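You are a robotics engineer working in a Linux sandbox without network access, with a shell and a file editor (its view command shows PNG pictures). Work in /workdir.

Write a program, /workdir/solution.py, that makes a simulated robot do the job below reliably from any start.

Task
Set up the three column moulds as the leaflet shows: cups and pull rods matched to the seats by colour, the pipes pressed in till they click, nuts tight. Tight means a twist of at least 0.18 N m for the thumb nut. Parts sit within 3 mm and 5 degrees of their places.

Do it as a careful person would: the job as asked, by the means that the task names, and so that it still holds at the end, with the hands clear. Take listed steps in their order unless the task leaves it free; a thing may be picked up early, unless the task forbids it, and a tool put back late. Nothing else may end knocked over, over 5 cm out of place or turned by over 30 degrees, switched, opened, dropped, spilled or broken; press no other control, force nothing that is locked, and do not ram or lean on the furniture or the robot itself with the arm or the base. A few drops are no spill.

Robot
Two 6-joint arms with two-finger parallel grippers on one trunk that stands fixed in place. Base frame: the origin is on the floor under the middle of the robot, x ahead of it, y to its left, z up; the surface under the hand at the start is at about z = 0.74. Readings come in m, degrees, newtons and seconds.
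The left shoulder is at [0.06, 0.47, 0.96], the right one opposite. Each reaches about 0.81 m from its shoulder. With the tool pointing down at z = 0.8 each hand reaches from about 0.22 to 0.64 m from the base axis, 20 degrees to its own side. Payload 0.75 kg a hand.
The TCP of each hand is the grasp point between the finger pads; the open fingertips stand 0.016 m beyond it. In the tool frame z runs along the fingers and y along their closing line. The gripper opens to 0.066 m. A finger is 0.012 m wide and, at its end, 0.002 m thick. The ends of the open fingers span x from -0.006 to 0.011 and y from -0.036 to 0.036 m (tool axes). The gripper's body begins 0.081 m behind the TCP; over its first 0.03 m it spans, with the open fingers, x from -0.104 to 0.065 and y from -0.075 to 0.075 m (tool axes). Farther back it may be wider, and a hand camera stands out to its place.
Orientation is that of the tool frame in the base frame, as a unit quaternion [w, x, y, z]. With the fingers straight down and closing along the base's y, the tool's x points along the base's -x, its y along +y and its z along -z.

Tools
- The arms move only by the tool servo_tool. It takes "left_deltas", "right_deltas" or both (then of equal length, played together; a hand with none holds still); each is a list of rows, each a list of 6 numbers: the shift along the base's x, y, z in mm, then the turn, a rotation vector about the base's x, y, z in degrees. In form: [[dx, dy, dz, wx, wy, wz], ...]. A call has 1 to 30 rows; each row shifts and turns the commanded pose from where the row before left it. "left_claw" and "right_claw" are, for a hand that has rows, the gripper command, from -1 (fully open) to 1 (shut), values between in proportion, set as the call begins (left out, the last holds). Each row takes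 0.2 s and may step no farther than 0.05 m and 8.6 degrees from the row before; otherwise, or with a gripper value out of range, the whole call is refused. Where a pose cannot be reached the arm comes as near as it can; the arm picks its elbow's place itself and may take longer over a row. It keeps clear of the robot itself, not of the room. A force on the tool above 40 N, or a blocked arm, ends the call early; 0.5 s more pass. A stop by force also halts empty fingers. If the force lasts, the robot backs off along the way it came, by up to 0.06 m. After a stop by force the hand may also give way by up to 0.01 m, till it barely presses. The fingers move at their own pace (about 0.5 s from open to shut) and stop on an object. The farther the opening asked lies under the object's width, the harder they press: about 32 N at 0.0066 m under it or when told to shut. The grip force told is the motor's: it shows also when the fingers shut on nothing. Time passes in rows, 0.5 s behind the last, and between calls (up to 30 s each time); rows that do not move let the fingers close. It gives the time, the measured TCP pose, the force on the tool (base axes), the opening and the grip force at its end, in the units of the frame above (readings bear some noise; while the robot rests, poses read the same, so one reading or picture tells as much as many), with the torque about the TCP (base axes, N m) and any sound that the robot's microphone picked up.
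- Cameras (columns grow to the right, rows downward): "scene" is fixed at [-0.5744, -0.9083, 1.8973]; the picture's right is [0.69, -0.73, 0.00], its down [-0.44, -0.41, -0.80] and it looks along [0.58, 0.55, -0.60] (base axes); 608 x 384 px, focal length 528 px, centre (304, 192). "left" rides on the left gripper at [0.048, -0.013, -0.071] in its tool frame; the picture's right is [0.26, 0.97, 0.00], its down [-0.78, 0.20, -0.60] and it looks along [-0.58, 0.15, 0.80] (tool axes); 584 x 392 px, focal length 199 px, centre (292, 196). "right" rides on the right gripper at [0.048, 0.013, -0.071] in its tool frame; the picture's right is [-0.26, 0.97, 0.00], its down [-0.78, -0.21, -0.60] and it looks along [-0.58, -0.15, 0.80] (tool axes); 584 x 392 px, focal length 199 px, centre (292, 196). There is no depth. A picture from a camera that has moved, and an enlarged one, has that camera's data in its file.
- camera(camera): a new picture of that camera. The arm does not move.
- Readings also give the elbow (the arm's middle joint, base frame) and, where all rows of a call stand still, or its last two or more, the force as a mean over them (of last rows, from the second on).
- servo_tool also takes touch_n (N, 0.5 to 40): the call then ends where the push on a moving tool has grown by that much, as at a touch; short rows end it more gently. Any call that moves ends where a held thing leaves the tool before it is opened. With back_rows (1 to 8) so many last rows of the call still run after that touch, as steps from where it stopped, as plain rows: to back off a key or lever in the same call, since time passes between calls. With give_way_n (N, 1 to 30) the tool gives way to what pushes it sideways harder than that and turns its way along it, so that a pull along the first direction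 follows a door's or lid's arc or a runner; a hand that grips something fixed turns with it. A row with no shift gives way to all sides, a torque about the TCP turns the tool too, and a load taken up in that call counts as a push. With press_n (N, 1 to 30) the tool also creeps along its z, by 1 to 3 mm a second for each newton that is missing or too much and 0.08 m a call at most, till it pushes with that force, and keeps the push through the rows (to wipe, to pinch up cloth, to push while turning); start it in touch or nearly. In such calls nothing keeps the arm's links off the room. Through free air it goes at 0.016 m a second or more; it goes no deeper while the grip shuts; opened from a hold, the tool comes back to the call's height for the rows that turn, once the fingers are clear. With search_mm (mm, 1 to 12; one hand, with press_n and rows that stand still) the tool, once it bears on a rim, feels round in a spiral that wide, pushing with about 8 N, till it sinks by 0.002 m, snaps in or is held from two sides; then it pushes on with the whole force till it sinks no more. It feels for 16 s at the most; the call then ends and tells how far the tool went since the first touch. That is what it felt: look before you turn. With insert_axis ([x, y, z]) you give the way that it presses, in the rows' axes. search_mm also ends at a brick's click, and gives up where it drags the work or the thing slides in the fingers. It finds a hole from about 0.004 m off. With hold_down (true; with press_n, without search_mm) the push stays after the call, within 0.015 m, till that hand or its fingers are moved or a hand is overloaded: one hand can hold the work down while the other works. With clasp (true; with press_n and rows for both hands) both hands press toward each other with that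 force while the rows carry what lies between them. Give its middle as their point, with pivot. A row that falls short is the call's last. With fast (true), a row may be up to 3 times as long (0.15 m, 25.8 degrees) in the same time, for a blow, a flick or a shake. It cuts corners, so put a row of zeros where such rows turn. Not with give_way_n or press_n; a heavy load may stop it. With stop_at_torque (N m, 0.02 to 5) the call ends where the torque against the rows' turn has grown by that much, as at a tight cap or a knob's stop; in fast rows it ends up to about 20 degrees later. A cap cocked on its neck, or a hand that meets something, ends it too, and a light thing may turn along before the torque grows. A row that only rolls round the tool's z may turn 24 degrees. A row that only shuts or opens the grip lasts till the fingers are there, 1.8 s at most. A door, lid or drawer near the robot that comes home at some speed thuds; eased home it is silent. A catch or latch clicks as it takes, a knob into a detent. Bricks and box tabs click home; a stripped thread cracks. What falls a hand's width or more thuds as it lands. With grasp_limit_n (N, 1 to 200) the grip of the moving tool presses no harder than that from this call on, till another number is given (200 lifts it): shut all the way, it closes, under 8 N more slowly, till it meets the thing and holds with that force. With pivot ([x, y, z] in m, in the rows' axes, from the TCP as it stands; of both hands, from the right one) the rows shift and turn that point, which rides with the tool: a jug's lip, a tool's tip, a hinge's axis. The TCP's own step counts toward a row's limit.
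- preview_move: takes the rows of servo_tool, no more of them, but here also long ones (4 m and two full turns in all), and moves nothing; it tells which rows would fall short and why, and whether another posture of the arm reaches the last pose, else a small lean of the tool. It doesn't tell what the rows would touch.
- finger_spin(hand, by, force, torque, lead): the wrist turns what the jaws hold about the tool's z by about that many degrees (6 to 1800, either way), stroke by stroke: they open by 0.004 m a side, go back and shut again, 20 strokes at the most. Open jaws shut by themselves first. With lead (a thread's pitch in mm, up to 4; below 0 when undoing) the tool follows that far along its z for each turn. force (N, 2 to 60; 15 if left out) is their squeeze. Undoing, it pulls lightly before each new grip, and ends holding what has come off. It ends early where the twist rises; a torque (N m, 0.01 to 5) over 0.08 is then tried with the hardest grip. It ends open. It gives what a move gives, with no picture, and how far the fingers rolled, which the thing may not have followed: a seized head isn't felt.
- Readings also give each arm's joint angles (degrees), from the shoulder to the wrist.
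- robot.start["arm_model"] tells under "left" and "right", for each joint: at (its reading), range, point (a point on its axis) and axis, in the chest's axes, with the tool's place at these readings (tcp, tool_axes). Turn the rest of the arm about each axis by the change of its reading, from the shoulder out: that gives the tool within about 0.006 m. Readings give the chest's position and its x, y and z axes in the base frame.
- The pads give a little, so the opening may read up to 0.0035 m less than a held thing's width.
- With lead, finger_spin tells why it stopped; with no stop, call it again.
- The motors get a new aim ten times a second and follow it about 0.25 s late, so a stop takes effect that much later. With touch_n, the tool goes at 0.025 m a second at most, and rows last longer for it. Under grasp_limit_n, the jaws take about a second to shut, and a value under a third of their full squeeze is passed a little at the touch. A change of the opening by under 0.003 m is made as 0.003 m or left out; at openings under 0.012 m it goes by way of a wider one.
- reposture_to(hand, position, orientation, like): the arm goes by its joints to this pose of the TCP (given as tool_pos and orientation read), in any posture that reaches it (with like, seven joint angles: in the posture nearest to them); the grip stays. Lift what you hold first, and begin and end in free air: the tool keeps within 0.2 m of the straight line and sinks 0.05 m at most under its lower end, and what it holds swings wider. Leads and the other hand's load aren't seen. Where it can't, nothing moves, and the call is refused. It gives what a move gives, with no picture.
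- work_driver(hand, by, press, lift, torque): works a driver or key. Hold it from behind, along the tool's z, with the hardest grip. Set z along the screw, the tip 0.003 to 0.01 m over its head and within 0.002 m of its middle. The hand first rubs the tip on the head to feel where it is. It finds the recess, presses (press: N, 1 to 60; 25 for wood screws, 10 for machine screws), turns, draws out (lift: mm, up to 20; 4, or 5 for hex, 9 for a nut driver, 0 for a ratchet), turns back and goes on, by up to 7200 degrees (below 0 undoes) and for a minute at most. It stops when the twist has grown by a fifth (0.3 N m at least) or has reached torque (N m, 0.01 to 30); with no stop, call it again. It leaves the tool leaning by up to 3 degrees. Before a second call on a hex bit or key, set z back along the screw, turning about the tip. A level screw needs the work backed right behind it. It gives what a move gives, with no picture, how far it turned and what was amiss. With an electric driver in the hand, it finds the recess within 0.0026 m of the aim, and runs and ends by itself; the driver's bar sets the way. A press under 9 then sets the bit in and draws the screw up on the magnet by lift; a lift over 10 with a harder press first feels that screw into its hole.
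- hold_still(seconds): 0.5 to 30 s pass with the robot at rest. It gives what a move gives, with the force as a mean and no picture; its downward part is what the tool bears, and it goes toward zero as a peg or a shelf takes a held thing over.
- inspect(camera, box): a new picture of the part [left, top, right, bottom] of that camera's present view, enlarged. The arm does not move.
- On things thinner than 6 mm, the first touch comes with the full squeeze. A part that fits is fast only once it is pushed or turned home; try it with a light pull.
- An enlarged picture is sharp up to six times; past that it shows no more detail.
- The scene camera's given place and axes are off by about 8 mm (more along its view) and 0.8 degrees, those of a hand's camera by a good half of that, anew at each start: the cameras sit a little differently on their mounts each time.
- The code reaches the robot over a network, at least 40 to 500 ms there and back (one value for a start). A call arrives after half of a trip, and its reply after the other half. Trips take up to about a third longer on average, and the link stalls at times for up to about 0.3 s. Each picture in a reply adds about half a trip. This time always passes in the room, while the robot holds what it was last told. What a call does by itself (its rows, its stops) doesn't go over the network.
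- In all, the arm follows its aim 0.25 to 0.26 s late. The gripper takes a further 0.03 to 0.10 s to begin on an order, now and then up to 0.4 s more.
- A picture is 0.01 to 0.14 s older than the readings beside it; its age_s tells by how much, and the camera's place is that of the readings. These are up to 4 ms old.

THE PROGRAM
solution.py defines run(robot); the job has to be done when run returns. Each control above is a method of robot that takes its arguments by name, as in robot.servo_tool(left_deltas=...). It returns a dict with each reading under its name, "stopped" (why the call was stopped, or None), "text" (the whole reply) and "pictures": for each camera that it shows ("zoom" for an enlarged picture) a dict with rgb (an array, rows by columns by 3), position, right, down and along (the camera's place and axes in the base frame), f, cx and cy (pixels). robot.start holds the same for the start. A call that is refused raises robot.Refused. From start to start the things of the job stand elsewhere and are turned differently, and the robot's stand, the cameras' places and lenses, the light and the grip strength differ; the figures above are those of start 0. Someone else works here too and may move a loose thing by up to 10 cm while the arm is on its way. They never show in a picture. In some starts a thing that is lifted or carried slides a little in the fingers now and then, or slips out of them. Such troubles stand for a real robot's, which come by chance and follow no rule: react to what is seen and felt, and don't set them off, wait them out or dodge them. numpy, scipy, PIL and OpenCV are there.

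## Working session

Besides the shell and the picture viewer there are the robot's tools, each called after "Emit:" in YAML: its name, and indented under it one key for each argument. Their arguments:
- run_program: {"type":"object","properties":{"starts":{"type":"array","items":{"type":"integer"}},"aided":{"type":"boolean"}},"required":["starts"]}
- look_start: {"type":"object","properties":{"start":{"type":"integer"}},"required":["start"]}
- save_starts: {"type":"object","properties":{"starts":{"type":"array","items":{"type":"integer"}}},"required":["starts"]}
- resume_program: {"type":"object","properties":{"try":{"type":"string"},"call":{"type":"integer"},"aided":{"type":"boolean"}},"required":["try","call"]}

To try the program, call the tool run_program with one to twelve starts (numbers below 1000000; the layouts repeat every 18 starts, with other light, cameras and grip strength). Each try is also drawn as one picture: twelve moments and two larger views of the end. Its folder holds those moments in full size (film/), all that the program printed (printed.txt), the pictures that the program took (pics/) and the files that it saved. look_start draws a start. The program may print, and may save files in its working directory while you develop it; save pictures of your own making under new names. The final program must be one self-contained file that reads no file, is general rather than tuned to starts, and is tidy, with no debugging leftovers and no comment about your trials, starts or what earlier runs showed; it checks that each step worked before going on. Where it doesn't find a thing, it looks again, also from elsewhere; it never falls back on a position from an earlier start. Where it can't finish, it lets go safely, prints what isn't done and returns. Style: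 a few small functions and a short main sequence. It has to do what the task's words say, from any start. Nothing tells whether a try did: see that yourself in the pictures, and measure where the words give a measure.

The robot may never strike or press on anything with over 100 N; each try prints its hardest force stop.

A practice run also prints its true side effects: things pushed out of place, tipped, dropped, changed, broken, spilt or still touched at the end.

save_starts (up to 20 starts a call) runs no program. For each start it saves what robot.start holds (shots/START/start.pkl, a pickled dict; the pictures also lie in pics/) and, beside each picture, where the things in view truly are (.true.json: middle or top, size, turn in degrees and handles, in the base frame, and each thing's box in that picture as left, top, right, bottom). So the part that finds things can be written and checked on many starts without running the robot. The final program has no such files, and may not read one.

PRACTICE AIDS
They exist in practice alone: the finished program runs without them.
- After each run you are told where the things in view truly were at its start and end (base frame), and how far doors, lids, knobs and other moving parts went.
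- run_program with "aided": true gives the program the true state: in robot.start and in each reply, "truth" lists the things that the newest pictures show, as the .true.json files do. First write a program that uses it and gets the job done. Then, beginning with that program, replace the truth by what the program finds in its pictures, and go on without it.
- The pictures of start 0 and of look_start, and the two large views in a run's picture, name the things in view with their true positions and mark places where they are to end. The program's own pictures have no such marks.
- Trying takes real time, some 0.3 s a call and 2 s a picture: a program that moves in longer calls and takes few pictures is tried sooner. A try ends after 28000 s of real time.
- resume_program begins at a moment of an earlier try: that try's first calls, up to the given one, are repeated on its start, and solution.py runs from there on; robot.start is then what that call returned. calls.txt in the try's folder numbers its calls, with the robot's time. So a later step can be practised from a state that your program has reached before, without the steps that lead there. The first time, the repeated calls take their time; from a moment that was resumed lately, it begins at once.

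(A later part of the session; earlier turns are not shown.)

```bash
cd /workdir; cat src/g_job.py src/y_dev.py; cat build lg vw
```

```text
# ---------------------------------------------------------------- the job

def loose(parts):
    return [part for part in parts if not part.place]


def insert(bench, parts, place, entry, guides, fussy=1, over=0):
    """Fetches one of these parts and gets it past the rim at `entry` mm over its place, from `over` mm up."""
    entry, rise = entry * MM, max(entry, over) * MM
    arm = bench.fetch(parts, place(), rise, fussy)
    aim = bench.bring(arm, place, rise)
    bench.sight(arm, place() @ shift(z=rise), guides)
    if over:
        bench.line_up(arm, place, aim, shift(z=rise + 5 * MM), guides)
    bench.enter(arm, place, aim, entry, guides)
    return arm


def put_cup(bench, colour):
    place = bench.seat(SEAT_X[colour], SEAT_FLOOR)
    arm = insert(bench, [bench.cups[colour]], place, RING_TOP - SEAT_FLOOR, [bench.base])
    bench.lower(arm, place, -3 * MM)
    bench.release(arm, place, bench.base)


def press(arm, point):
    """Presses straight down with this point of the tool, harder and harder, till something snaps."""
    q, start, arm.heard = arm.q, apply(arm.tool.pose(), point), ""
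    for force in (6, 10, 14, 17, 20, 23, 26, 30):
        way = apply(arm.tool.pose(), point) - start
        if "snap" in arm.heard or way[Z] < -6 * MM:
            break
        q = q + arm.joints(shift(*-.7 * way[:2]) @ arm.tool.pose()) - arm.q
        arm.push(q, point, force)
        note("pressed", force, (apply(arm.tool.pose(), point) - start) / MM, arm.heard)
    arm.push(arm.q, point, 0)
    return "snap" in arm.heard


def put_pipe(bench, colour):
    cup = bench.cups[colour]

    def place():
        return cup.pose() @ shift(z=PIPE_STOP * MM)

    if colour not in bench.columns:
        arm = insert(bench, loose(bench.pipes), place, CUP_HEIGHT - PIPE_STOP, [cup], fussy=2)
        pipe = arm.held
        bench.lower(arm, place, 2 * MM)
        bench.lower(arm, place, -3.5 * MM)
        pipe.clicked = press(arm, apply(inv(arm.tool.pose()) @ pipe.pose(), np.array([0, 0, pipe.grip_height])))
        pipe.put(cup, shift(z=PIPE_STOP * MM), spread(.4, .1))
        cup.loosen(spread((1, 1, 0), 0))
        bench.release(arm, place, cup)
        bench.columns[colour] = pipe
    if not bench.columns[colour].clicked:
        press_rim(bench, bench.columns[colour])


def press_rim(bench, pipe):
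    """Presses a pipe home with the shut fingertips set across its rim."""
    room, tip = Room(bench.parts, pipe), np.array([3.5, 0, 16]) * MM
    options = [(*room.best_spin(arm, pipe.pose(), pipe.spins(), touch, 0, .04), lean, arm, touch)
               for lean in np.arange(0, 40, 10) * DEG for arm in bench.arms
               for touch in [shift(20.7 * MM, 0, pipe.height) @ turn(Y, np.pi - lean) @ pose(-tip)]]
    _, spin, _, arm, touch = min(options, key=lambda option: option[0] + 8 * option[2] ** 2)
    if spin is not None:
        bench.travel(arm, pipe.pose() @ turn(Z, spin) @ shift(z=.03) @ touch, 0)
        bench.watch(arm, [pipe], pipe.points())
        arm.settle(pipe.pose() @ turn(Z, spin) @ shift(z=5 * MM) @ touch, tip, .7 * MM, 2 * MM)
        arm.rise(-9 * MM, 3 * MM, touching=True)
        pipe.clicked = press(arm, tip)
        arm.rise(.04)
    if not pipe.clicked:
        raise Trouble("a pipe does not click")


def put_brace(bench):
    """The near edges of the holes go down past the pipes' rims first and draw the pipes into line."""
    seat, pipes = bench.seat(0, SHOULDER), [bench.columns[colour] for colour in SEAT_X]
    entry, stud = (SEAT_FLOOR + PIPE_STOP + PIPE_LENGTH - SHOULDER) * MM, (STUD_TOP - SHOULDER) * MM
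    near = -np.sign(seat()[X, Y])

    def over_pipes():
        x, y, _ = np.array([apply(inv(seat()) @ pipe.pose(), np.array([0, 0, pipe.height])) for pipe in pipes]).T
        x = x - np.array(list(SEAT_X.values())) * MM
        return seat() @ shift((x.min() + x.max()) / 2, y.mean()) @ turn(Z, (y[2] - y[0]) / (2 * SEAT_X["blue"] * MM))

    def rolled(aside, up, deg):
        return shift(0, near * aside * MM, entry + up * MM) @ turn(X, -near * deg * DEG)

    arm = bench.fetch([bench.brace], seat(), entry, 1)
    aim = bench.bring(arm, over_pipes, entry)
    bench.sight(arm, seat() @ shift(z=entry), pipes)
    for _ in range(6):
        bench.line_up(arm, over_pipes, aim, rolled(2.5, 7.5, 8), pipes)
        note("tops", *[apply(inv(seat()) @ pipe.pose(), np.array([0, 0, pipe.height])) / MM for pipe in pipes])
        for T in (rolled(2.5, -2, 8), rolled(-1, -5, 8), rolled(0, -9, 0)):
            arm.slide(aim(T), 2 * MM, touching=True)
            note("rolling", to_twist(inv(seat() @ shift(z=entry)) @ bench.brace.pose() @ turn(Z, np.pi * (bench.brace.pose()[:3, X] @ seat()[:3, X] < 0))) / UNITS)
        for pipe in pipes:
            pipe.parent.loosen(spread((1, 1, 0), .2))
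        if bench.lower(arm, over_pipes, entry - 12 * MM) < entry - 5 * MM:
            break
    else:
        raise Trouble("the brace does not go over the pipes")
    bench.enter(arm, seat, lambda T: aim(inv(over_pipes()) @ seat() @ T), stud, [bench.base])
    bench.lower(arm, seat, 5 * MM)
    bench.lower(arm, seat, -4 * MM)
    bench.release(arm, seat, bench.base)
    for pipe in pipes:
        pipe.parent.loosen(spread((1, 1, 0), .2))


def put_nut(bench, x):
    place = bench.seat(x, SHOULDER + BRACE_THICK)
    if x not in bench.columns:
        arm = insert(bench, loose(bench.nuts), place, STUD_TOP - SHOULDER - BRACE_THICK, [bench.base], fussy=3)
        nut = arm.held
        bench.lower(arm, place, MM)
        bench.release(arm, place, bench.base, slack=6 * MM)
        bench.columns[x] = nut
    tighten(bench, bench.columns[x], place)


def plan_strokes(bench, nut, place):
    """The arm, the grip, the last spin and the length of the best strokes for turning a nut."""
    room, spins, options = Room(bench.parts, nut), np.arange(24) * 15 * DEG, []
    for arm in bench.arms:
        for lean, grip in nut.grips()[:4]:
            costs = np.array([room.best_spin(arm, place(), [spin], grip, nut.gape(), .02)[0] for spin in spins])
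            options += [(np.roll(costs, -i)[:n + 1].max() + 4 * (lean / (30 * DEG)) ** 2 - n / 2, arm, grip, spins[i], spins[n])
                        for i in range(24) for n in (3, 6)]
    cost, *plan = min(options, key=lambda option: option[0])
    note("strokes", cost, plan[0].side, tilt(plan[1] @ turn(Y, np.pi)) / DEG, plan[3] / DEG)
    if cost == np.inf:
        raise Trouble("no arm can turn the nut")
    return plan


def tighten(bench, nut, place):
    """Runs a nut down stroke by stroke, and feels for its seat in small steps over the last millimetre."""
    arm, grip, last, length = plan_strokes(bench, nut, place)
    twists = []

    def height():
        return (inv(place()) @ nut.pose())[Z, 3]

    def at(spin, sink=0):
        return place() @ shift(z=height() - sink) @ turn(Z, spin) @ grip

    def start():
        most = last + length + 6 * DEG
        return most - (most - 22.5 * DEG - heading(inv(place()) @ nut.pose())) % (45 * DEG)

    bench.approach(arm, nut, lambda: at(start()), nut.gape())
    for stroke in range(round(60 * 90 * DEG / length)):
        swing, steps = start() - last, round(length / (7.5 * DEG))
        spins = np.linspace(start(), last, steps + 1)[1:]
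        arm.settle(at(start()), PAD, 1.5 * MM, 2.5 * MM)
        for k, some in enumerate(np.split(spins, steps if height() < 1.3 * MM else 1)):
            arm.follow([arm.joints(at(spin, MM)) for spin in some], 0, wait=3 * (k == 0), gently=False, touching=True)
            twists.append(arm.twist())
            note("turned", stroke, k, height() / MM, twists[-1], arm.opening / MM, to_twist(inv(at(some[-1])) @ arm.tool.pose()) / UNITS)
            if len(some) == 1 and np.median(twists) - twists[-1] > .3:
                arm.push(arm.q, PAD, 0)
                arm.grip(nut.gape())
                arm.rise(.04)
                nut.loosen(spread((.2, .2, .5), (.2, .2, 20)))
                bench.watch(arm, [nut], nut.points())
                note("tight at", height() / MM)
                if height() > MM:
                    raise Trouble("a nut sticks above its seat")
                return
        nut.fix = nut.fix @ turn(Z, -swing) @ shift(z=-PITCH * MM * swing / (2 * np.pi) * (height() > 0))
        arm.follow([arm.joints(at(spin)) for spin in np.linspace(last, start(), steps + 1)[1:]], nut.gape(), wait=3)
        if stroke % 3 == 2:
            nut.loosen(spread((.2, .2, .5), (.2, .2, 6)))
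            bench.base.loosen(spread((.7, .7, 0), (0, 0, .3)))
            bench.watch(arm, [bench.brace, nut], apply(nut.pose(), nut.cloud * 2))
            note("nut at", to_twist(inv(place()) @ nut.pose()) / UNITS)
    raise Trouble("a nut does not tighten")


def put_rod(bench, colour):
    pipe = bench.columns[colour]

    def place():
        return pipe.pose() @ shift(z=(CUP_FLOOR - PIPE_STOP) * MM)

    arm = insert(bench, [bench.rods[colour]], place, PIPE_LENGTH + PIPE_STOP - CUP_FLOOR, [pipe])
    bench.lower(arm, place, 6 * MM)
    bench.lower(arm, place, -3 * MM)
    bench.release(arm, place, bench.base)


def put_collar(bench, colour):
    pipe, rod = bench.columns[colour], bench.rods[colour]

    def place():
        return pipe.pose() @ shift(z=(PIPE_LENGTH - SPIGOT) * MM)

    knob = CUP_FLOOR + ROD_LENGTH - PIPE_STOP - PIPE_LENGTH + SPIGOT
    arm = insert(bench, loose(bench.collars), place, SPIGOT, [pipe, rod], over=knob)
    bench.lower(arm, place, -3 * MM)
    bench.release(arm, place, bench.base)


def far_first(bench, parts):
    """The seats' colours, from the farthest from these parts to the nearest."""
    centre = np.mean([part.middle() for part in parts], 0)
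    return sorted(SEAT_X, key=lambda colour: -abs(bench.seat(SEAT_X[colour], 0)()[Y, 3] - centre[Y]))


def insist(bench, step, *arguments):
    """Does a step. After trouble it empties the hands, finds the parts again and has another go."""
    for _ in range(6):
        try:
            bench.tidy_up()
            return step(bench, *arguments)
        except Trouble as trouble:
            print("Trying again:", trouble)
    raise Trouble("giving up")


def assemble(bench):
    insist(bench, Bench.search)
    for colour in SEAT_X:
        insist(bench, put_cup, colour)
    for colour in far_first(bench, bench.pipes):
        insist(bench, put_pipe, colour)
    insist(bench, put_brace)
    for x in POST_X:
        insist(bench, put_nut, x)
    for colour in far_first(bench, bench.rods.values()):
        insist(bench, put_rod, colour)
    for colour in far_first(bench, bench.collars):
        insist(bench, put_collar, colour)


def run(robot):
    bench = Bench(robot)
    try:
        assemble(bench)
        print("The three moulds are set up.")
    except Trouble as trouble:
        print("Not finished:", trouble, "- not in place:", ", ".join(part.name for part in loose(bench.parts[1:])))
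    for arm in list(bench.away):
        bench.park(arm)


# ---- development only
import pickle, time, os, sys, builtins, traceback
np.set_printoptions(suppress=True, linewidth=200, precision=1)
LOG = SPY = None
def note(*words):
    global LOG
    LOG = LOG or open('log.txt', 'w')
    builtins.print(*[round(float(w), 2) if isinstance(w, float) else w for w in words], file=LOG, flush=True)
    if words[0] in ('released', 'lined up', 'lowered', 'in hand', 'found') and SPY and SPY.truth:
        held = [a.held for a in SPY.bench.arms if a.held] or sorted((p for p in SPY.bench.parts if p.name == words[1] and p.known), key=lambda p: min(norm(p.middle() - a.tool.pose()[:3, 3]) for a in SPY.bench.away))
        if words[0] != 'found': tell(held[0])
    if words[0] in ('nut at', 'tight at') and SPY.truth: tell(*[n for n in SPY.bench.nuts if n.place], SPY.bench.base)
def print(*words):
    note('!!', *words); builtins.print(*words)
class Spy:
    def __init__(s, robot):
        s.r, s.start, s.Refused, s.n, s.truth = robot, robot.start, robot.Refused, 0, robot.start.get('truth')
        s.f = open('calls.pkl', 'wb'); s.bench = None; s.t = 0
    def __getattr__(s, name):
        def call(**k):
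            r = getattr(s.r, name)(**k); s.n += 1; s.truth = r.get('truth', s.truth); s.t = r.get('t', s.t)
            side = k.get('hand') or ('left' if 'left_deltas' in k else 'right')
            arm = s.bench and s.bench.arms[side == 'right']
            pickle.dump(dict(n=s.n, name=name, k=k, r={a: b for a, b in r.items() if a not in ('pictures',)}, cmd=arm and arm.command, side=side), s.f); s.f.flush()
            if name not in ('camera', 'inspect'):
                extra = {a: b for a, b in r.items() if not a.startswith(('left_', 'right_', 'chest')) and b and a not in ('t', 'text', 'pictures', 'truth') and 'joints allow' not in a}
                opts = {a: (len(b) if a.endswith('deltas') else round(b, 2) if isinstance(b, float) else b) for a, b in k.items()}
                note('   #%d t%.0f' % (s.n, r['t']), name if name != 'servo_tool' else '', opts, np.array(r[side + '_tool_pos']) * 1000, 'miss', '[%s]' % ' '.join('%.2f' % v for v in (inverse(side, read_pose(r, side)) - arm.goal) / DEG) if arm and hasattr(arm, 'goal') else '', 'F', r.get(side + '_mean force', r[side + '_force']), 'o', '%.1f' % (r[side + '_opening'] * 1000), extra or '')
            return r
        return call
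def true_pose(t):
    return pose(t['centre']) @ turn(Z, t['yaw'] * DEG) @ turn(X, np.pi / 2 * (t['tilt'] > 80)) @ shift(z=-t['size'][2] / 2)
def truth_of(part):
    L = [t for t in SPY.truth or [] if part.kind in t['name'].split()[-1] and (part.colour not in SEAT_X or part.colour in t['name'])]
    return min(L, key=lambda t: norm(t['centre'] - part.middle())) if L else None
def tell(*parts):
    for p in parts:
        t = truth_of(p); tb = truth_of(SPY.bench.base)
        rel = (np.array(t['centre']) - tb['centre'] - p.middle() + SPY.bench.base.middle()) * 1000 if t and tb else ''
        note('     ~', p.name, 'tilt %.1f' % (tilt(p.pose()) / DEG), *(('true', np.array(t['centre']) * 1000, t['yaw'], t['tilt'], 'err', rel) if t else ()))
_follow = Arm.follow
def follow(self, path, *a, **k):
    if len(path): self.goal = path[-1]
    return _follow(self, path, *a, **k)
Arm.follow = follow
_look = Bench.look
def look(self, arm, *a, **k):
    SPY.bench = self
    view = _look(self, arm, *a, **k)
    F = list(view.fits.values()); im = np.ascontiguousarray(view.rgb.astype(np.uint8)[..., ::-1])
    note('   look #%d' % SPY.n, arm.side, ' '.join('%s:%.2f/%d(%.1f)' % (f.thing.kind[:3], f.quality, f.count, norm(f.change[:3]) / MM) for f in F if f.quality))
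    for f in F:
        for u in f.outline.pixels if f.quality else []: cv2.circle(im, tuple(int(x * 16) for x in u), 8, (255, 0, 255) if f.quality > .35 else (0, 255, 255), -1, cv2.LINE_AA, 4)
    cv2.putText(im, '%d' % SPY.n, (5, 385), 0, .6, (0, 255, 255), 2); cv2.imwrite('v%04d.jpg' % SPY.n, im)
    return view
Bench.look = look
_insist = insist
def insist(bench, step, *a):
    note('== %s %s call %d t %.0f cpu %.0f' % (step.__name__, a, SPY.n, SPY.t, time.process_time()))
    return _insist(bench, step, *a)
_run = run
def run(robot):
    global SPY
    SPY = Spy(robot)
    try: _run(SPY)
    except Exception: print(traceback.format_exc()[-900:])
    note('== end call %d t %.0f cpu %.0f' % (SPY.n, SPY.t, time.process_time()))
#!/bin/bash
# ./build [files]: concatenates the sources into solution.py
cd /workdir/src; { echo 'import os; os.environ["OMP_NUM_THREADS"]=os.environ["OPENBLAS_NUM_THREADS"]="1"'; cat [a-x]_*.py "$@"; } > ../solution.py; python3 -m py_compile ../solution.py
#!/bin/bash
grep -vE '^(t:|left_|right_|chest)' runs/$1/log.txt | sed -E "s/\{'left_deltas': /L/;s/\{'right_deltas': /R/;s/'(left|right)_claw'/c/;s/ miss \[[^]]*\]/${MISS:+&}/;s/  +/ /g;s/\[ /[/g" | cut -c1-${W:-200}
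#!/usr/bin/env python3
import sys,cv2,numpy as np,glob
run=sys.argv[1]; ims=[]
for n in sys.argv[2:]:
    p=f'runs/{run}/v{int(n):04d}.jpg' if n.isdigit() else glob.glob(f'runs/{run}/{n}')[0]
    ims.append(cv2.resize(cv2.imread(p),(584,392)))
c=2 if len(ims) in (2,4) else min(3,len(ims))
while len(ims)%c: ims.append(ims[0]*0)
cv2.imwrite('tmp/a.png',np.vstack([np.hstack(ims[i:i+c]) for i in range(0,len(ims),c)]))
```

```bash
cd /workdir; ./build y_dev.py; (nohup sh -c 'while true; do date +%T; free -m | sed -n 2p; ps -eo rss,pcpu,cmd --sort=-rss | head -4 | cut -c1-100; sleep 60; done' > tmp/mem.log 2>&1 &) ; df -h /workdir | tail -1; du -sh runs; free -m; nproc
```

```text
/dev/vda        252G  2.3G   79G   3% /
766M	runs
               total        used        free      shared  buff/cache   available
Mem:            3984         343        3571          13         290        3641
Swap:              0           0           0
2
```

Emit:
run_program:
  starts: [0,1,8,13,3]
  aided: true

```text
start 0: the program ran to its end; ended at 369 s after 185 calls; force stops 0; side effects: none; picture: runs/022_start0/film.png
truly, at the start (base frame, m): column mould base middle [0.478, -0.044, 0.803], turned -90.0 degrees; pink base cup middle [0.319, -0.026, 0.756], turned 90.0 degrees; pink pull rod middle [0.511, -0.381, 0.833], turned 89.0 degrees; pouring collar middle [0.322, 0.187, 0.761], turned 91.0 degrees; yellow base cup middle [0.309, -0.115, 0.756], turned 19.0 degrees; yellow pull rod middle [0.291, -0.378, 0.833], turned 89.0 degrees; pouring collar middle [0.418, 0.175, 0.761], turned -98.0 degrees; blue base cup middle [0.319, 0.054, 0.756], turned 90.0 degrees; blue pull rod middle [0.444, -0.371, 0.833], turned 26.0 degrees; pouring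 collar middle [0.506, 0.19, 0.761], turned 91.0 degrees; wooden brace middle [0.402, -0.301, 0.749], turned 179.0 degrees; mould pipe middle [0.321, 0.269, 0.804], turned 91.0 degrees; mould pipe middle [0.444, 0.257, 0.766], turned 147.0 degrees; mould pipe middle [0.505, 0.272, 0.804], turned 91.0 degrees; thumb nut middle [0.295, -0.178, 0.753], turned 90.0 degrees; thumb nut middle [0.343, -0.178, 0.753], turned 90.0 degrees
truly, at the end (base frame, m): column mould base middle [0.478, -0.044, 0.803], turned -90.0 degrees; pink base cup middle [0.48, 0.028, 0.776], turned -165.0 degrees; pink pull rod middle [0.511, -0.381, 0.833], turned 89.0 degrees; pouring collar middle [0.322, 0.187, 0.761], turned 91.0 degrees; yellow base cup middle [0.481, -0.045, 0.776], turned -41.0 degrees; yellow pull rod middle [0.291, -0.378, 0.833], turned 89.0 degrees; pouring collar middle [0.418, 0.175, 0.761], turned -98.0 degrees; blue base cup middle [0.481, -0.117, 0.776], turned -15.0 degrees; blue pull rod middle [0.444, -0.371, 0.833], turned 26.0 degrees; pouring collar middle [0.506, 0.19, 0.761], turned 91.0 degrees; wooden brace middle [0.402, -0.301, 0.749], turned 179.0 degrees; mould pipe middle [0.481, -0.117, 0.828], turned -89.0 degrees; mould pipe middle [0.432, 0.242, 0.766], turned -128.0 degrees; mould pipe middle [0.481, -0.045, 0.828], turned -43.0 degrees; thumb nut middle [0.295, -0.178, 0.753], turned 90.0 degrees; thumb nut middle [0.343, -0.178, 0.753], turned 90.0 degrees
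Trying again: the pipe is not where it was
Trying again: no arm can bring the pipe to its place
Trying again: no arm can bring the pipe to its place
Trying again: no arm can bring the pipe to its place
Trying again: no arm can bring the pipe to its place
Trying again: no arm can bring the pipe to its place
Not finished: giving up - not in place: brace, collar, collar, collar, pipe, pink rod, yellow rod, blue rod, nut, nut

start 1: the program ran to its end; ended at 426 s after 226 calls; force stops 0; side effects: none; picture: runs/022_start1/film.png
truly, at the start (base frame, m): column mould base middle [0.512, -0.115, 0.803], turned -84.0 degrees; pink base cup middle [0.369, -0.076, 0.756], turned 90.0 degrees; pink pull rod middle [0.569, -0.426, 0.833], turned 90.0 degrees; pouring collar middle [0.373, 0.121, 0.761], turned 88.0 degrees; yellow base cup middle [0.369, -0.156, 0.756], turned 90.0 degrees; yellow pull rod middle [0.349, -0.426, 0.833], turned 90.0 degrees; pouring collar middle [0.464, 0.117, 0.761], turned 88.0 degrees; blue base cup middle [0.369, 0.004, 0.756], turned 90.0 degrees; blue pull rod middle [0.459, -0.426, 0.833], turned 90.0 degrees; pouring collar middle [0.556, 0.113, 0.761], turned 88.0 degrees; wooden brace middle [0.459, -0.348, 0.749], turned 180.0 degrees; mould pipe middle [0.376, 0.203, 0.804], turned 88.0 degrees; mould pipe middle [0.441, 0.214, 0.804], turned 159.0 degrees; mould pipe middle [0.56, 0.195, 0.804], turned 88.0 degrees; thumb nut middle [0.308, -0.183, 0.751], turned -11.0 degrees; thumb nut middle [0.393, -0.228, 0.753], turned 90.0 degrees
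truly, at the end (base frame, m): column mould base middle [0.512, -0.115, 0.803], turned -84.0 degrees; pink base cup middle [0.508, -0.044, 0.776], turned 97.0 degrees; pink pull rod middle [0.569, -0.426, 0.833], turned 90.0 degrees; pouring collar middle [0.373, 0.121, 0.761], turned 88.0 degrees; yellow base cup middle [0.516, -0.114, 0.776], turned 125.0 degrees; yellow pull rod middle [0.349, -0.426, 0.833], turned 90.0 degrees; pouring collar middle [0.464, 0.117, 0.761], turned 88.0 degrees; blue base cup middle [0.523, -0.185, 0.776], turned -17.0 degrees; blue pull rod middle [0.459, -0.426, 0.833], turned 90.0 degrees; pouring collar middle [0.556, 0.113, 0.761], turned 88.0 degrees; wooden brace middle [0.459, -0.348, 0.749], turned 180.0 degrees; mould pipe middle [0.376, 0.203, 0.804], turned 88.0 degrees; mould pipe middle [0.441, 0.214, 0.804], turned 159.0 degrees; mould pipe middle [0.524, -0.195, 0.836], turned -43.0 degrees; thumb nut middle [0.308, -0.183, 0.751], turned -12.0 degrees; thumb nut middle [0.392, -0.235, 0.753], turned 100.0 degrees
Trying again: the right arm was stopped: stopped in row 7 (right hand): the held thing left the tool; the commanded pose is now the measured one
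Trying again: the pipe is not in the fingers
Trying again: a pipe does not click
Trying again: a pipe does not click
Trying again: a pipe does not click
Trying again: a pipe does not click
Not finished: giving up - not in place: brace, collar, collar, collar, pipe, pipe, pink rod, yellow rod, blue rod, nut, nut

start 8: the program ran to its end; ended at 468 s after 265 calls; force stops 0; side effects: none; picture: runs/022_start8/film.png
truly, at the start (base frame, m): column mould base middle [0.495, -0.014, 0.803], turned -92.0 degrees; pink base cup middle [0.369, 0.024, 0.756], turned 90.0 degrees; pink pull rod middle [0.569, -0.326, 0.833], turned 90.0 degrees; pouring collar middle [0.365, 0.23, 0.761], turned 89.0 degrees; yellow base cup middle [0.369, -0.056, 0.756], turned 90.0 degrees; yellow pull rod middle [0.349, -0.326, 0.833], turned 90.0 degrees; pouring collar middle [0.457, 0.229, 0.761], turned 89.0 degrees; blue base cup middle [0.369, 0.104, 0.756], turned 90.0 degrees; blue pull rod middle [0.436, -0.311, 0.833], turned -78.0 degrees; pouring collar middle [0.549, 0.228, 0.761], turned 89.0 degrees; wooden brace middle [0.459, -0.248, 0.749], turned 180.0 degrees; mould pipe middle [0.366, 0.312, 0.804], turned 89.0 degrees; mould pipe middle [0.458, 0.311, 0.804], turned 89.0 degrees; mould pipe middle [0.55, 0.31, 0.804], turned 89.0 degrees; thumb nut middle [0.296, -0.022, 0.749], turned -116.0 degrees; thumb nut middle [0.393, -0.128, 0.753], turned 90.0 degrees
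truly, at the end (base frame, m): column mould base middle [0.495, -0.014, 0.803], turned -92.0 degrees; pink base cup middle [0.369, 0.024, 0.756], turned 90.0 degrees; pink pull rod middle [0.569, -0.326, 0.833], turned 90.0 degrees; pouring collar middle [0.365, 0.23, 0.761], turned 89.0 degrees; yellow base cup middle [0.369, -0.056, 0.756], turned 90.0 degrees; yellow pull rod middle [0.349, -0.326, 0.833], turned 90.0 degrees; pouring collar middle [0.457, 0.229, 0.761], turned 89.0 degrees; blue base cup middle [0.369, 0.104, 0.756], turned 90.0 degrees; blue pull rod middle [0.436, -0.311, 0.833], turned -78.0 degrees; pouring collar middle [0.549, 0.228, 0.761], turned 89.0 degrees; wooden brace middle [0.459, -0.248, 0.749], turned 180.0 degrees; mould pipe middle [0.366, 0.312, 0.804], turned 89.0 degrees; mould pipe middle [0.458, 0.311, 0.804], turned 89.0 degrees; mould pipe middle [0.55, 0.31, 0.804], turned 89.0 degrees; thumb nut middle [0.296, -0.022, 0.749], turned -116.0 degrees; thumb nut middle [0.393, -0.128, 0.753], turned 90.0 degrees
Trying again: cannot find: nut
Trying again: cannot find: nut
Trying again: cannot find: nut
Trying again: cannot find: nut
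Trying again: cannot find: nut
Trying again: cannot find: nut
Not finished: giving up - not in place: brace, pink cup, yellow cup, blue cup, collar, collar, collar, pipe, pipe, pipe, pink rod, yellow rod, blue rod, nut, nut

start 13: the program ran to its end; ended at 2384 s after 1047 calls; force stops 0; side effects: none; picture: runs/022_start13/film.png
truly, at the start (base frame, m): column mould base middle [0.457, -0.046, 0.803], turned -88.0 degrees; pink base cup middle [0.319, -0.026, 0.756], turned 90.0 degrees; pink pull rod middle [0.539, -0.388, 0.833], turned 86.0 degrees; pouring collar middle [0.335, 0.181, 0.761], turned 92.0 degrees; yellow base cup middle [0.329, -0.091, 0.756], turned -88.0 degrees; yellow pull rod middle [0.32, -0.373, 0.833], turned 86.0 degrees; pouring collar middle [0.435, 0.197, 0.761], turned 166.0 degrees; blue base cup middle [0.319, 0.054, 0.756], turned 90.0 degrees; blue pull rod middle [0.429, -0.381, 0.833], turned 86.0 degrees; pouring collar middle [0.519, 0.189, 0.761], turned 92.0 degrees; wooden brace middle [0.435, -0.303, 0.749], turned 176.0 degrees; mould pipe middle [0.332, 0.263, 0.804], turned 92.0 degrees; mould pipe middle [0.424, 0.267, 0.804], turned 92.0 degrees; mould pipe middle [0.516, 0.27, 0.804], turned 92.0 degrees; thumb nut middle [0.29, -0.151, 0.753], turned 176.0 degrees; thumb nut middle [0.343, -0.178, 0.753], turned 90.0 degrees
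truly, at the end (base frame, m): column mould base middle [0.446, -0.051, 0.803], turned -93.0 degrees; pink base cup middle [0.452, 0.021, 0.776], turned -96.0 degrees; pink pull rod middle [0.451, 0.021, 0.857], turned -126.0 degrees; pouring collar middle [0.446, -0.124, 0.895], turned 165.0 degrees; yellow base cup middle [0.449, -0.05, 0.776], turned -29.0 degrees; yellow pull rod middle [0.448, -0.051, 0.857], turned 129.0 degrees; pouring collar middle [0.449, -0.051, 0.895], turned -32.0 degrees; blue base cup middle [0.445, -0.123, 0.776], turned -6.0 degrees; blue pull rod middle [0.445, -0.124, 0.857], turned 113.0 degrees; pouring collar middle [0.452, 0.021, 0.895], turned 119.0 degrees; wooden brace middle [0.45, -0.051, 0.85], turned -93.0 degrees; mould pipe middle [0.445, -0.123, 0.828], turned -47.0 degrees; mould pipe middle [0.449, -0.05, 0.828], turned -118.0 degrees; mould pipe middle [0.452, 0.021, 0.828], turned 57.0 degrees; thumb nut middle [0.455, 0.086, 0.864], turned -157.0 degrees; thumb nut middle [0.443, -0.188, 0.864], turned -89.0 degrees
Trying again: the nut is not where it was
Trying again: the pink rod does not go in
Trying again: the pink rod does not go in
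Trying again: the yellow rod does not stand at its place
The three moulds are set up.

start 3: the program ran to its end; ended at 1377 s after 595 calls; force stops 0; side effects: column nut0 is still touched; column nut0 does not stay where it was left; picture: runs/022_start3/film.png
truly, at the start (base frame, m): column mould base middle [0.523, -0.119, 0.803], turned -84.0 degrees; pink base cup middle [0.35, -0.079, 0.756], turned 104.0 degrees; pink pull rod middle [0.549, -0.429, 0.833], turned 90.0 degrees; pouring collar middle [0.377, 0.127, 0.761], turned 86.0 degrees; yellow base cup middle [0.369, -0.156, 0.756], turned 90.0 degrees; yellow pull rod middle [0.329, -0.428, 0.833], turned 90.0 degrees; pouring collar middle [0.46, 0.101, 0.761], turned 64.0 degrees; blue base cup middle [0.369, 0.004, 0.756], turned 90.0 degrees; blue pull rod middle [0.439, -0.429, 0.833], turned 90.0 degrees; pouring collar middle [0.56, 0.113, 0.761], turned 86.0 degrees; wooden brace middle [0.44, -0.351, 0.749], turned 180.0 degrees; mould pipe middle [0.383, 0.209, 0.804], turned 86.0 degrees; mould pipe middle [0.449, 0.221, 0.804], turned 86.0 degrees; mould pipe middle [0.566, 0.195, 0.804], turned 86.0 degrees; thumb nut middle [0.308, -0.244, 0.751], turned -68.0 degrees; thumb nut middle [0.393, -0.228, 0.753], turned 90.0 degrees
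truly, at the end (base frame, m): column mould base middle [0.508, -0.103, 0.803], turned -82.0 degrees; pink base cup middle [0.502, -0.031, 0.776], turned 51.0 degrees; pink pull rod middle [0.549, -0.429, 0.833], turned 90.0 degrees; pouring collar middle [0.377, 0.128, 0.761], turned 86.0 degrees; yellow base cup middle [0.512, -0.102, 0.776], turned 142.0 degrees; yellow pull rod middle [0.329, -0.428, 0.833], turned 90.0 degrees; pouring collar middle [0.46, 0.102, 0.761], turned 64.0 degrees; blue base cup middle [0.522, -0.174, 0.776], turned -8.0 degrees; blue pull rod middle [0.439, -0.429, 0.833], turned 90.0 degrees; pouring collar middle [0.56, 0.114, 0.761], turned 86.0 degrees; wooden brace middle [0.512, -0.102, 0.85], turned 98.0 degrees; mould pipe middle [0.502, -0.031, 0.828], turned -88.0 degrees; mould pipe middle [0.512, -0.102, 0.828], turned 49.0 degrees; mould pipe middle [0.522, -0.174, 0.828], turned 33.0 degrees; thumb nut middle [0.368, 0.005, 0.779], turned 90.0 degrees; thumb nut middle [0.491, 0.033, 0.864], turned -116.0 degrees
Trying again: the yellow cup is not where it was
Trying again: the nut does not stand at its place
Trying again: the nut is not where it was
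Trying again: the base is not where it was
   ~~~~~~~~~~~~~^^
  File "solution.py", line 1140, in tidy_up
    self.set_down(arm, homes[0] if homes else shift(*part.middle()[:2], TRAY))
    ~~~~~~~~~~~~~^^^^^^^^^^^^^^^^^^^^^^^^^^^^^^^^^^^^^^^^^^^^^^^^^^^^^^^^^^^^^
  File "solution.py", line 1127, in set_down
    self.sight(arm, T, [])
    ~~~~~~~~~~^^^^^^^^^^^^
  File "solution.py", line 1075, in sight
    seen = self.watch(arm, [*guides, part], np.r_[part.points(), apply(rim @ shift(z=-.02), foot)])
  File "solution.py", line 918, in watch
    return {part: max(view.fits[part].quality for view in views) for part in (self.base, *parts)}
                  ~~~^^^^^^^^^^^^^^^^^^^^^^^^^^^^^^^^^^^^^^^^^^^
  File "solution.py", line 918, in <genexpr>
    return {part: max(view.fits[part].quality for view in views) for part in (self.base, *parts)}
                      ~~~~~~~~~^^^^^^
KeyError: <<run_path>.Part object at 0x7f6f898227b0>
```

```bash
cd /workdir; tail -8 tmp/mem.log; awk '/Mem:/{print $3}' tmp/mem.log | sort -n | tail -1; grep -E '^(==|!!|fetch|strokes|tight|released|found)' runs/022_start13/log.txt | cut -c1-170
```

```text
14812  0.3 /process_api --firecracker-init --addr 0.0.0.0:2024 --max-ws-buffer-size 32768 --block-lo
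05:30:58
Mem:            3984         307        3722          13         158        3677
  RSS %CPU CMD
14808  0.3 /process_api --firecracker-init --addr 0.0.0.0:2024 --max-ws-buffer-size 32768 --block-lo
3624
== search () call 0 t 0 cpu 1
found base 0.75 [446.4 -32.1 803.5] 0.01
found brace 0.86 [ 438.  -290.2  748.6] 0.14
found yellow cup 0.5 [321.7 -84.7 756.7] 0.54
found yellow rod 0.59 [ 326.8 -362.2  834.1] 0.61
found blue rod 0.75 [ 436.1 -365.7  832.8] 0.67
found nut 0.85 [ 340.1 -168.8  753.4] 1.41
found pink rod 0.65 [ 530.2 -390.9  833.1] 0.6
found collar 0.7 [523.2 184.6 760.6] 0.42
found collar 0.67 [438.5 195.1 760.4] 0.39
found collar 0.74 [338.2 181.  760.3] 0.44
found pipe 0.83 [427.6 264.1 804.4] 0.34
found pipe 0.83 [336.2 262.3 803.6] 0.68
found pipe 0.77 [518.5 265.5 804.7] 0.32
found pink cup 0.86 [312.6 -25.  757.3] 0.18
found blue cup 0.66 [313.   54.6 757.6] 0.37
found nut 0.95 [ 283.4 -149.7  753.3] 1.43
== put_cup ('pink',) call 15 t 44 cpu 22
fetch pink cup 0.98 ('right', 12) 
released pink cup 0.71 [  0.6  -0.5   0.3  -0.2   0.1 -89.3]
== put_cup ('yellow',) call 47 t 114 cpu 25
fetch yellow cup 0.17 ('right', 0) 
released yellow cup 0.78 [  0.1  -0.6   0.1   0.1  -0.1 150.3]
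== put_cup ('blue',) call 78 t 180 cpu 27
fetch blue cup 0.31 ('right', 12) 
released blue cup 0.66 [-0.2 -0.9 -0.1 -0.1  1.  -0.3]
== put_pipe ('blue',) call 110 t 248 cpu 29
fetch pipe 5.98 ('left', 48) 
released pipe 0.82 [ 0.3  0.9 -0.1 -0.1 -0.4 -0. ]
== put_pipe ('yellow',) call 161 t 359 cpu 33
fetch pipe 1.8 ('left', 24) 
released pipe 0.76 [-0.  -0.  -0.3  0.3  0.4  0. ]
== put_pipe ('pink',) call 190 t 422 cpu 36
fetch pipe 0.38 ('left', 12) 
released pipe 0.76 [ 0.1 -0.  -0.2 -0.1 -0.2  0. ]
== put_brace () call 224 t 493 cpu 38
fetch brace 1.52 ('right', 0) 
released brace 0.75 [  0.   -0.4  -0.1   0.2  -0.2 179.8]
== put_nut (-137,) call 278 t 610 cpu 43
fetch nut 4.05 ('left', 24) 
released nut 0.87 [  0.1  -0.1   6.8   0.1  -0.1 133.6]
strokes -1.8 left 0.0 90.0
tight at 0.65
== put_nut (137,) call 413 t 983 cpu 52
fetch nut 1.09 ('right', 0) 
!! Trying again: the nut is not where it was
found nut 0.87 [ 343.3 -181.1  753.9] 1.11
fetch nut 1.3 ('right', 0) 
released nut 0.79 [ -0.   -0.4   6.3   0.1  -0.  -46.3]
strokes -1.66 right 0.0 90.0
tight at 0.63
== put_rod ('pink',) call 567 t 1400 cpu 62
fetch pink rod 1.9 ('right', 36) 
!! Trying again: the pink rod does not go in
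released pink rod 0.51 [ 1.3 -1.5 -0.4  0.9  1.8 -0.1]
fetch pink rod 1.93 ('right', 36) 
!! Trying again: the pink rod does not go in
released pink rod 0.55 [-2.1 -3.5  0.3  1.   1.2  0.1]
fetch pink rod 1.96 ('right', 36) 
released pink rod 0.53 [ -0.2  -0.8   0.7  -0.3   0.3 -29. ]
== put_rod ('yellow',) call 855 t 1982 cpu 71
fetch yellow rod 0.81 ('right', 24) 
released yellow rod 0.64 [  5.5  -3.2   1.9  -1.4  -1.5 -14.2]
!! Trying again: the yellow rod does not stand at its place
fetch yellow rod 0.65 ('right', 24) 
released yellow rod 0.56 [  1.9  -1.1   1.   -0.4  -0.9 -14.6]
== put_rod ('blue',) call 914 t 2101 cpu 75
fetch blue rod 0.16 ('right', 12) 
released blue rod 0.66 [ -0.5   1.1   2.1   1.   -0.3 120. ]
== put_collar ('blue',) call 944 t 2164 cpu 77
fetch collar 2.98 ('right', 36) 
released collar 0.64 [  0.3  -0.    0.4   0.1   0.2 164.4]
== put_collar ('yellow',) call 978 t 2237 cpu 82
fetch collar 4.11 ('left', 36) 
released collar 0.7 [ -0.1  -0.6   0.3   0.3   0.2 104.5]
== put_collar ('pink',) call 1016 t 2320 cpu 86
fetch collar 1.53 ('left', 24) 
released collar 0.64 [  -1.2   -0.     0.1   -0.3    0.6 -150. ]
!! The three moulds are set up.
== end call 1047 t 2384 cpu 88
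```

View /workdir/runs/022_start13/film.png

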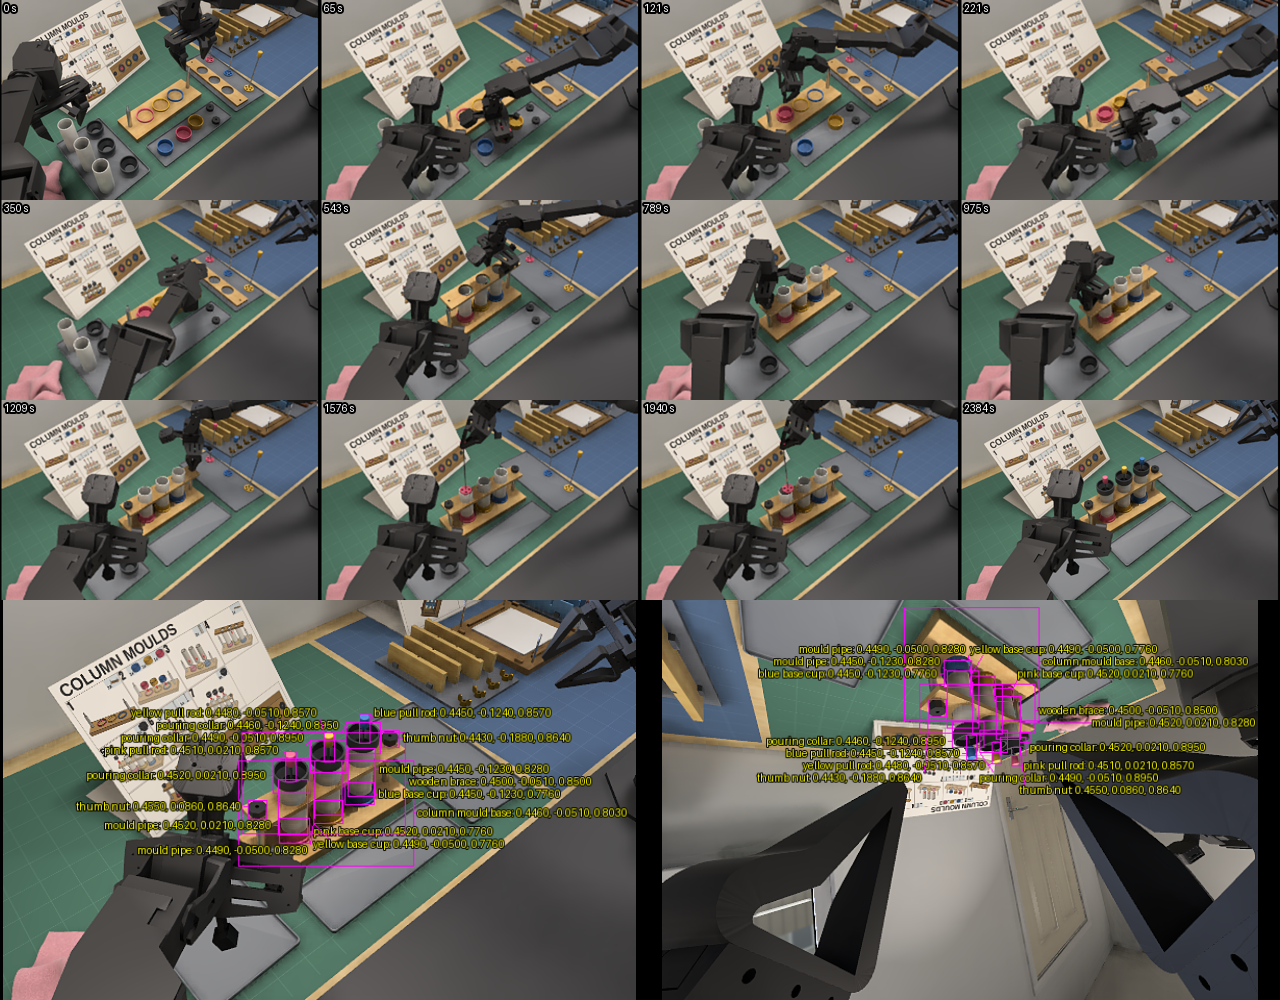

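```bash
cd /workdir; grep -A1 -E '^[0-9:]{8}$' tmp/mem.log | grep -v '^--' | paste - - | awk '{print $1,$4}' | tr '\n' ' ' | cut -c1-1500; echo; grep -B1 -A5 ' 3624 ' tmp/mem.log | head -12; ls -la runs/022_start13 | grep -v 'v0\|v1' | head -20; ls runs/022_start13/pics | wc -l; du -sh runs/022_start13/pics
```

```text
04:13:56 342 04:14:56 902 04:15:56 1296 04:16:56 2403 04:17:56 2994 04:18:56 2778 04:19:56 3116 04:20:56 3336 04:21:56 3435 04:22:56 3528 04:23:56 3624 04:24:56 3618 04:25:56 3471 04:26:56 2866 04:27:56 2226 04:28:56 1475 04:29:56 966 04:30:56 1081 04:31:56 1163 04:32:56 1189 04:33:56 959 04:34:56 1018 04:35:57 1138 04:36:57 1216 04:37:57 969 04:38:57 968 04:39:57 1019 04:40:57 1061 04:41:57 1114 04:42:57 1158 04:43:57 1175 04:44:57 976 04:45:57 976 04:46:57 1085 04:47:57 1121 04:48:57 1122 04:49:57 1123 04:50:57 1124 04:51:57 1155 04:52:57 1185 04:53:57 1191 04:54:57 1193 04:55:57 1192 04:56:57 1247 04:57:57 736 04:58:57 731 04:59:57 720 05:00:57 757 05:01:57 763 05:02:57 760 05:03:57 758 05:04:57 758 05:05:57 756 05:06:57 753 05:07:57 753 05:08:57 751 05:09:57 751 05:10:57 750 05:11:57 748 05:12:57 816 05:13:57 816 05:14:57 815 05:15:57 816 05:16:57 813 05:17:57 813 05:18:57 815 05:19:57 956 05:20:57 949 05:21:57 949 05:22:57 951 05:23:57 952 05:24:57 950 05:25:57 951 05:26:57 951 05:27:58 950 05:28:58 949 05:29:58 317 05:30:58 307 

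04:23:56
Mem:            3984        3624         256          13         327         360
  RSS %CPU CMD
04:24:56
total 23688
drwxr-xr-x  4 agent agent   12288 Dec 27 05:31 .
drwxr-xr-x 60 agent agent    4096 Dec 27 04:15 ..
-rw-r--r--  1 agent agent 4289792 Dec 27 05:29 calls.pkl
-rw-r--r--  1 agent agent   23716 Jan  1  1970 calls.txt
drwxr-xr-x  2 agent agent    4096 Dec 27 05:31 film
-rw-r--r--  1 agent agent 1679403 Jan  1  1970 film.png
-rw-r--r--  1 agent agent  153438 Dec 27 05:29 log.txt
drwxr-xr-x  2 agent agent   20480 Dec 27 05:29 pics
-rw-r--r--  1 agent agent     212 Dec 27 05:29 printed.txt
-rw-r--r--  1 agent agent   72814 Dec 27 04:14 solution.py
552
89M	runs/022_start13/pics
```

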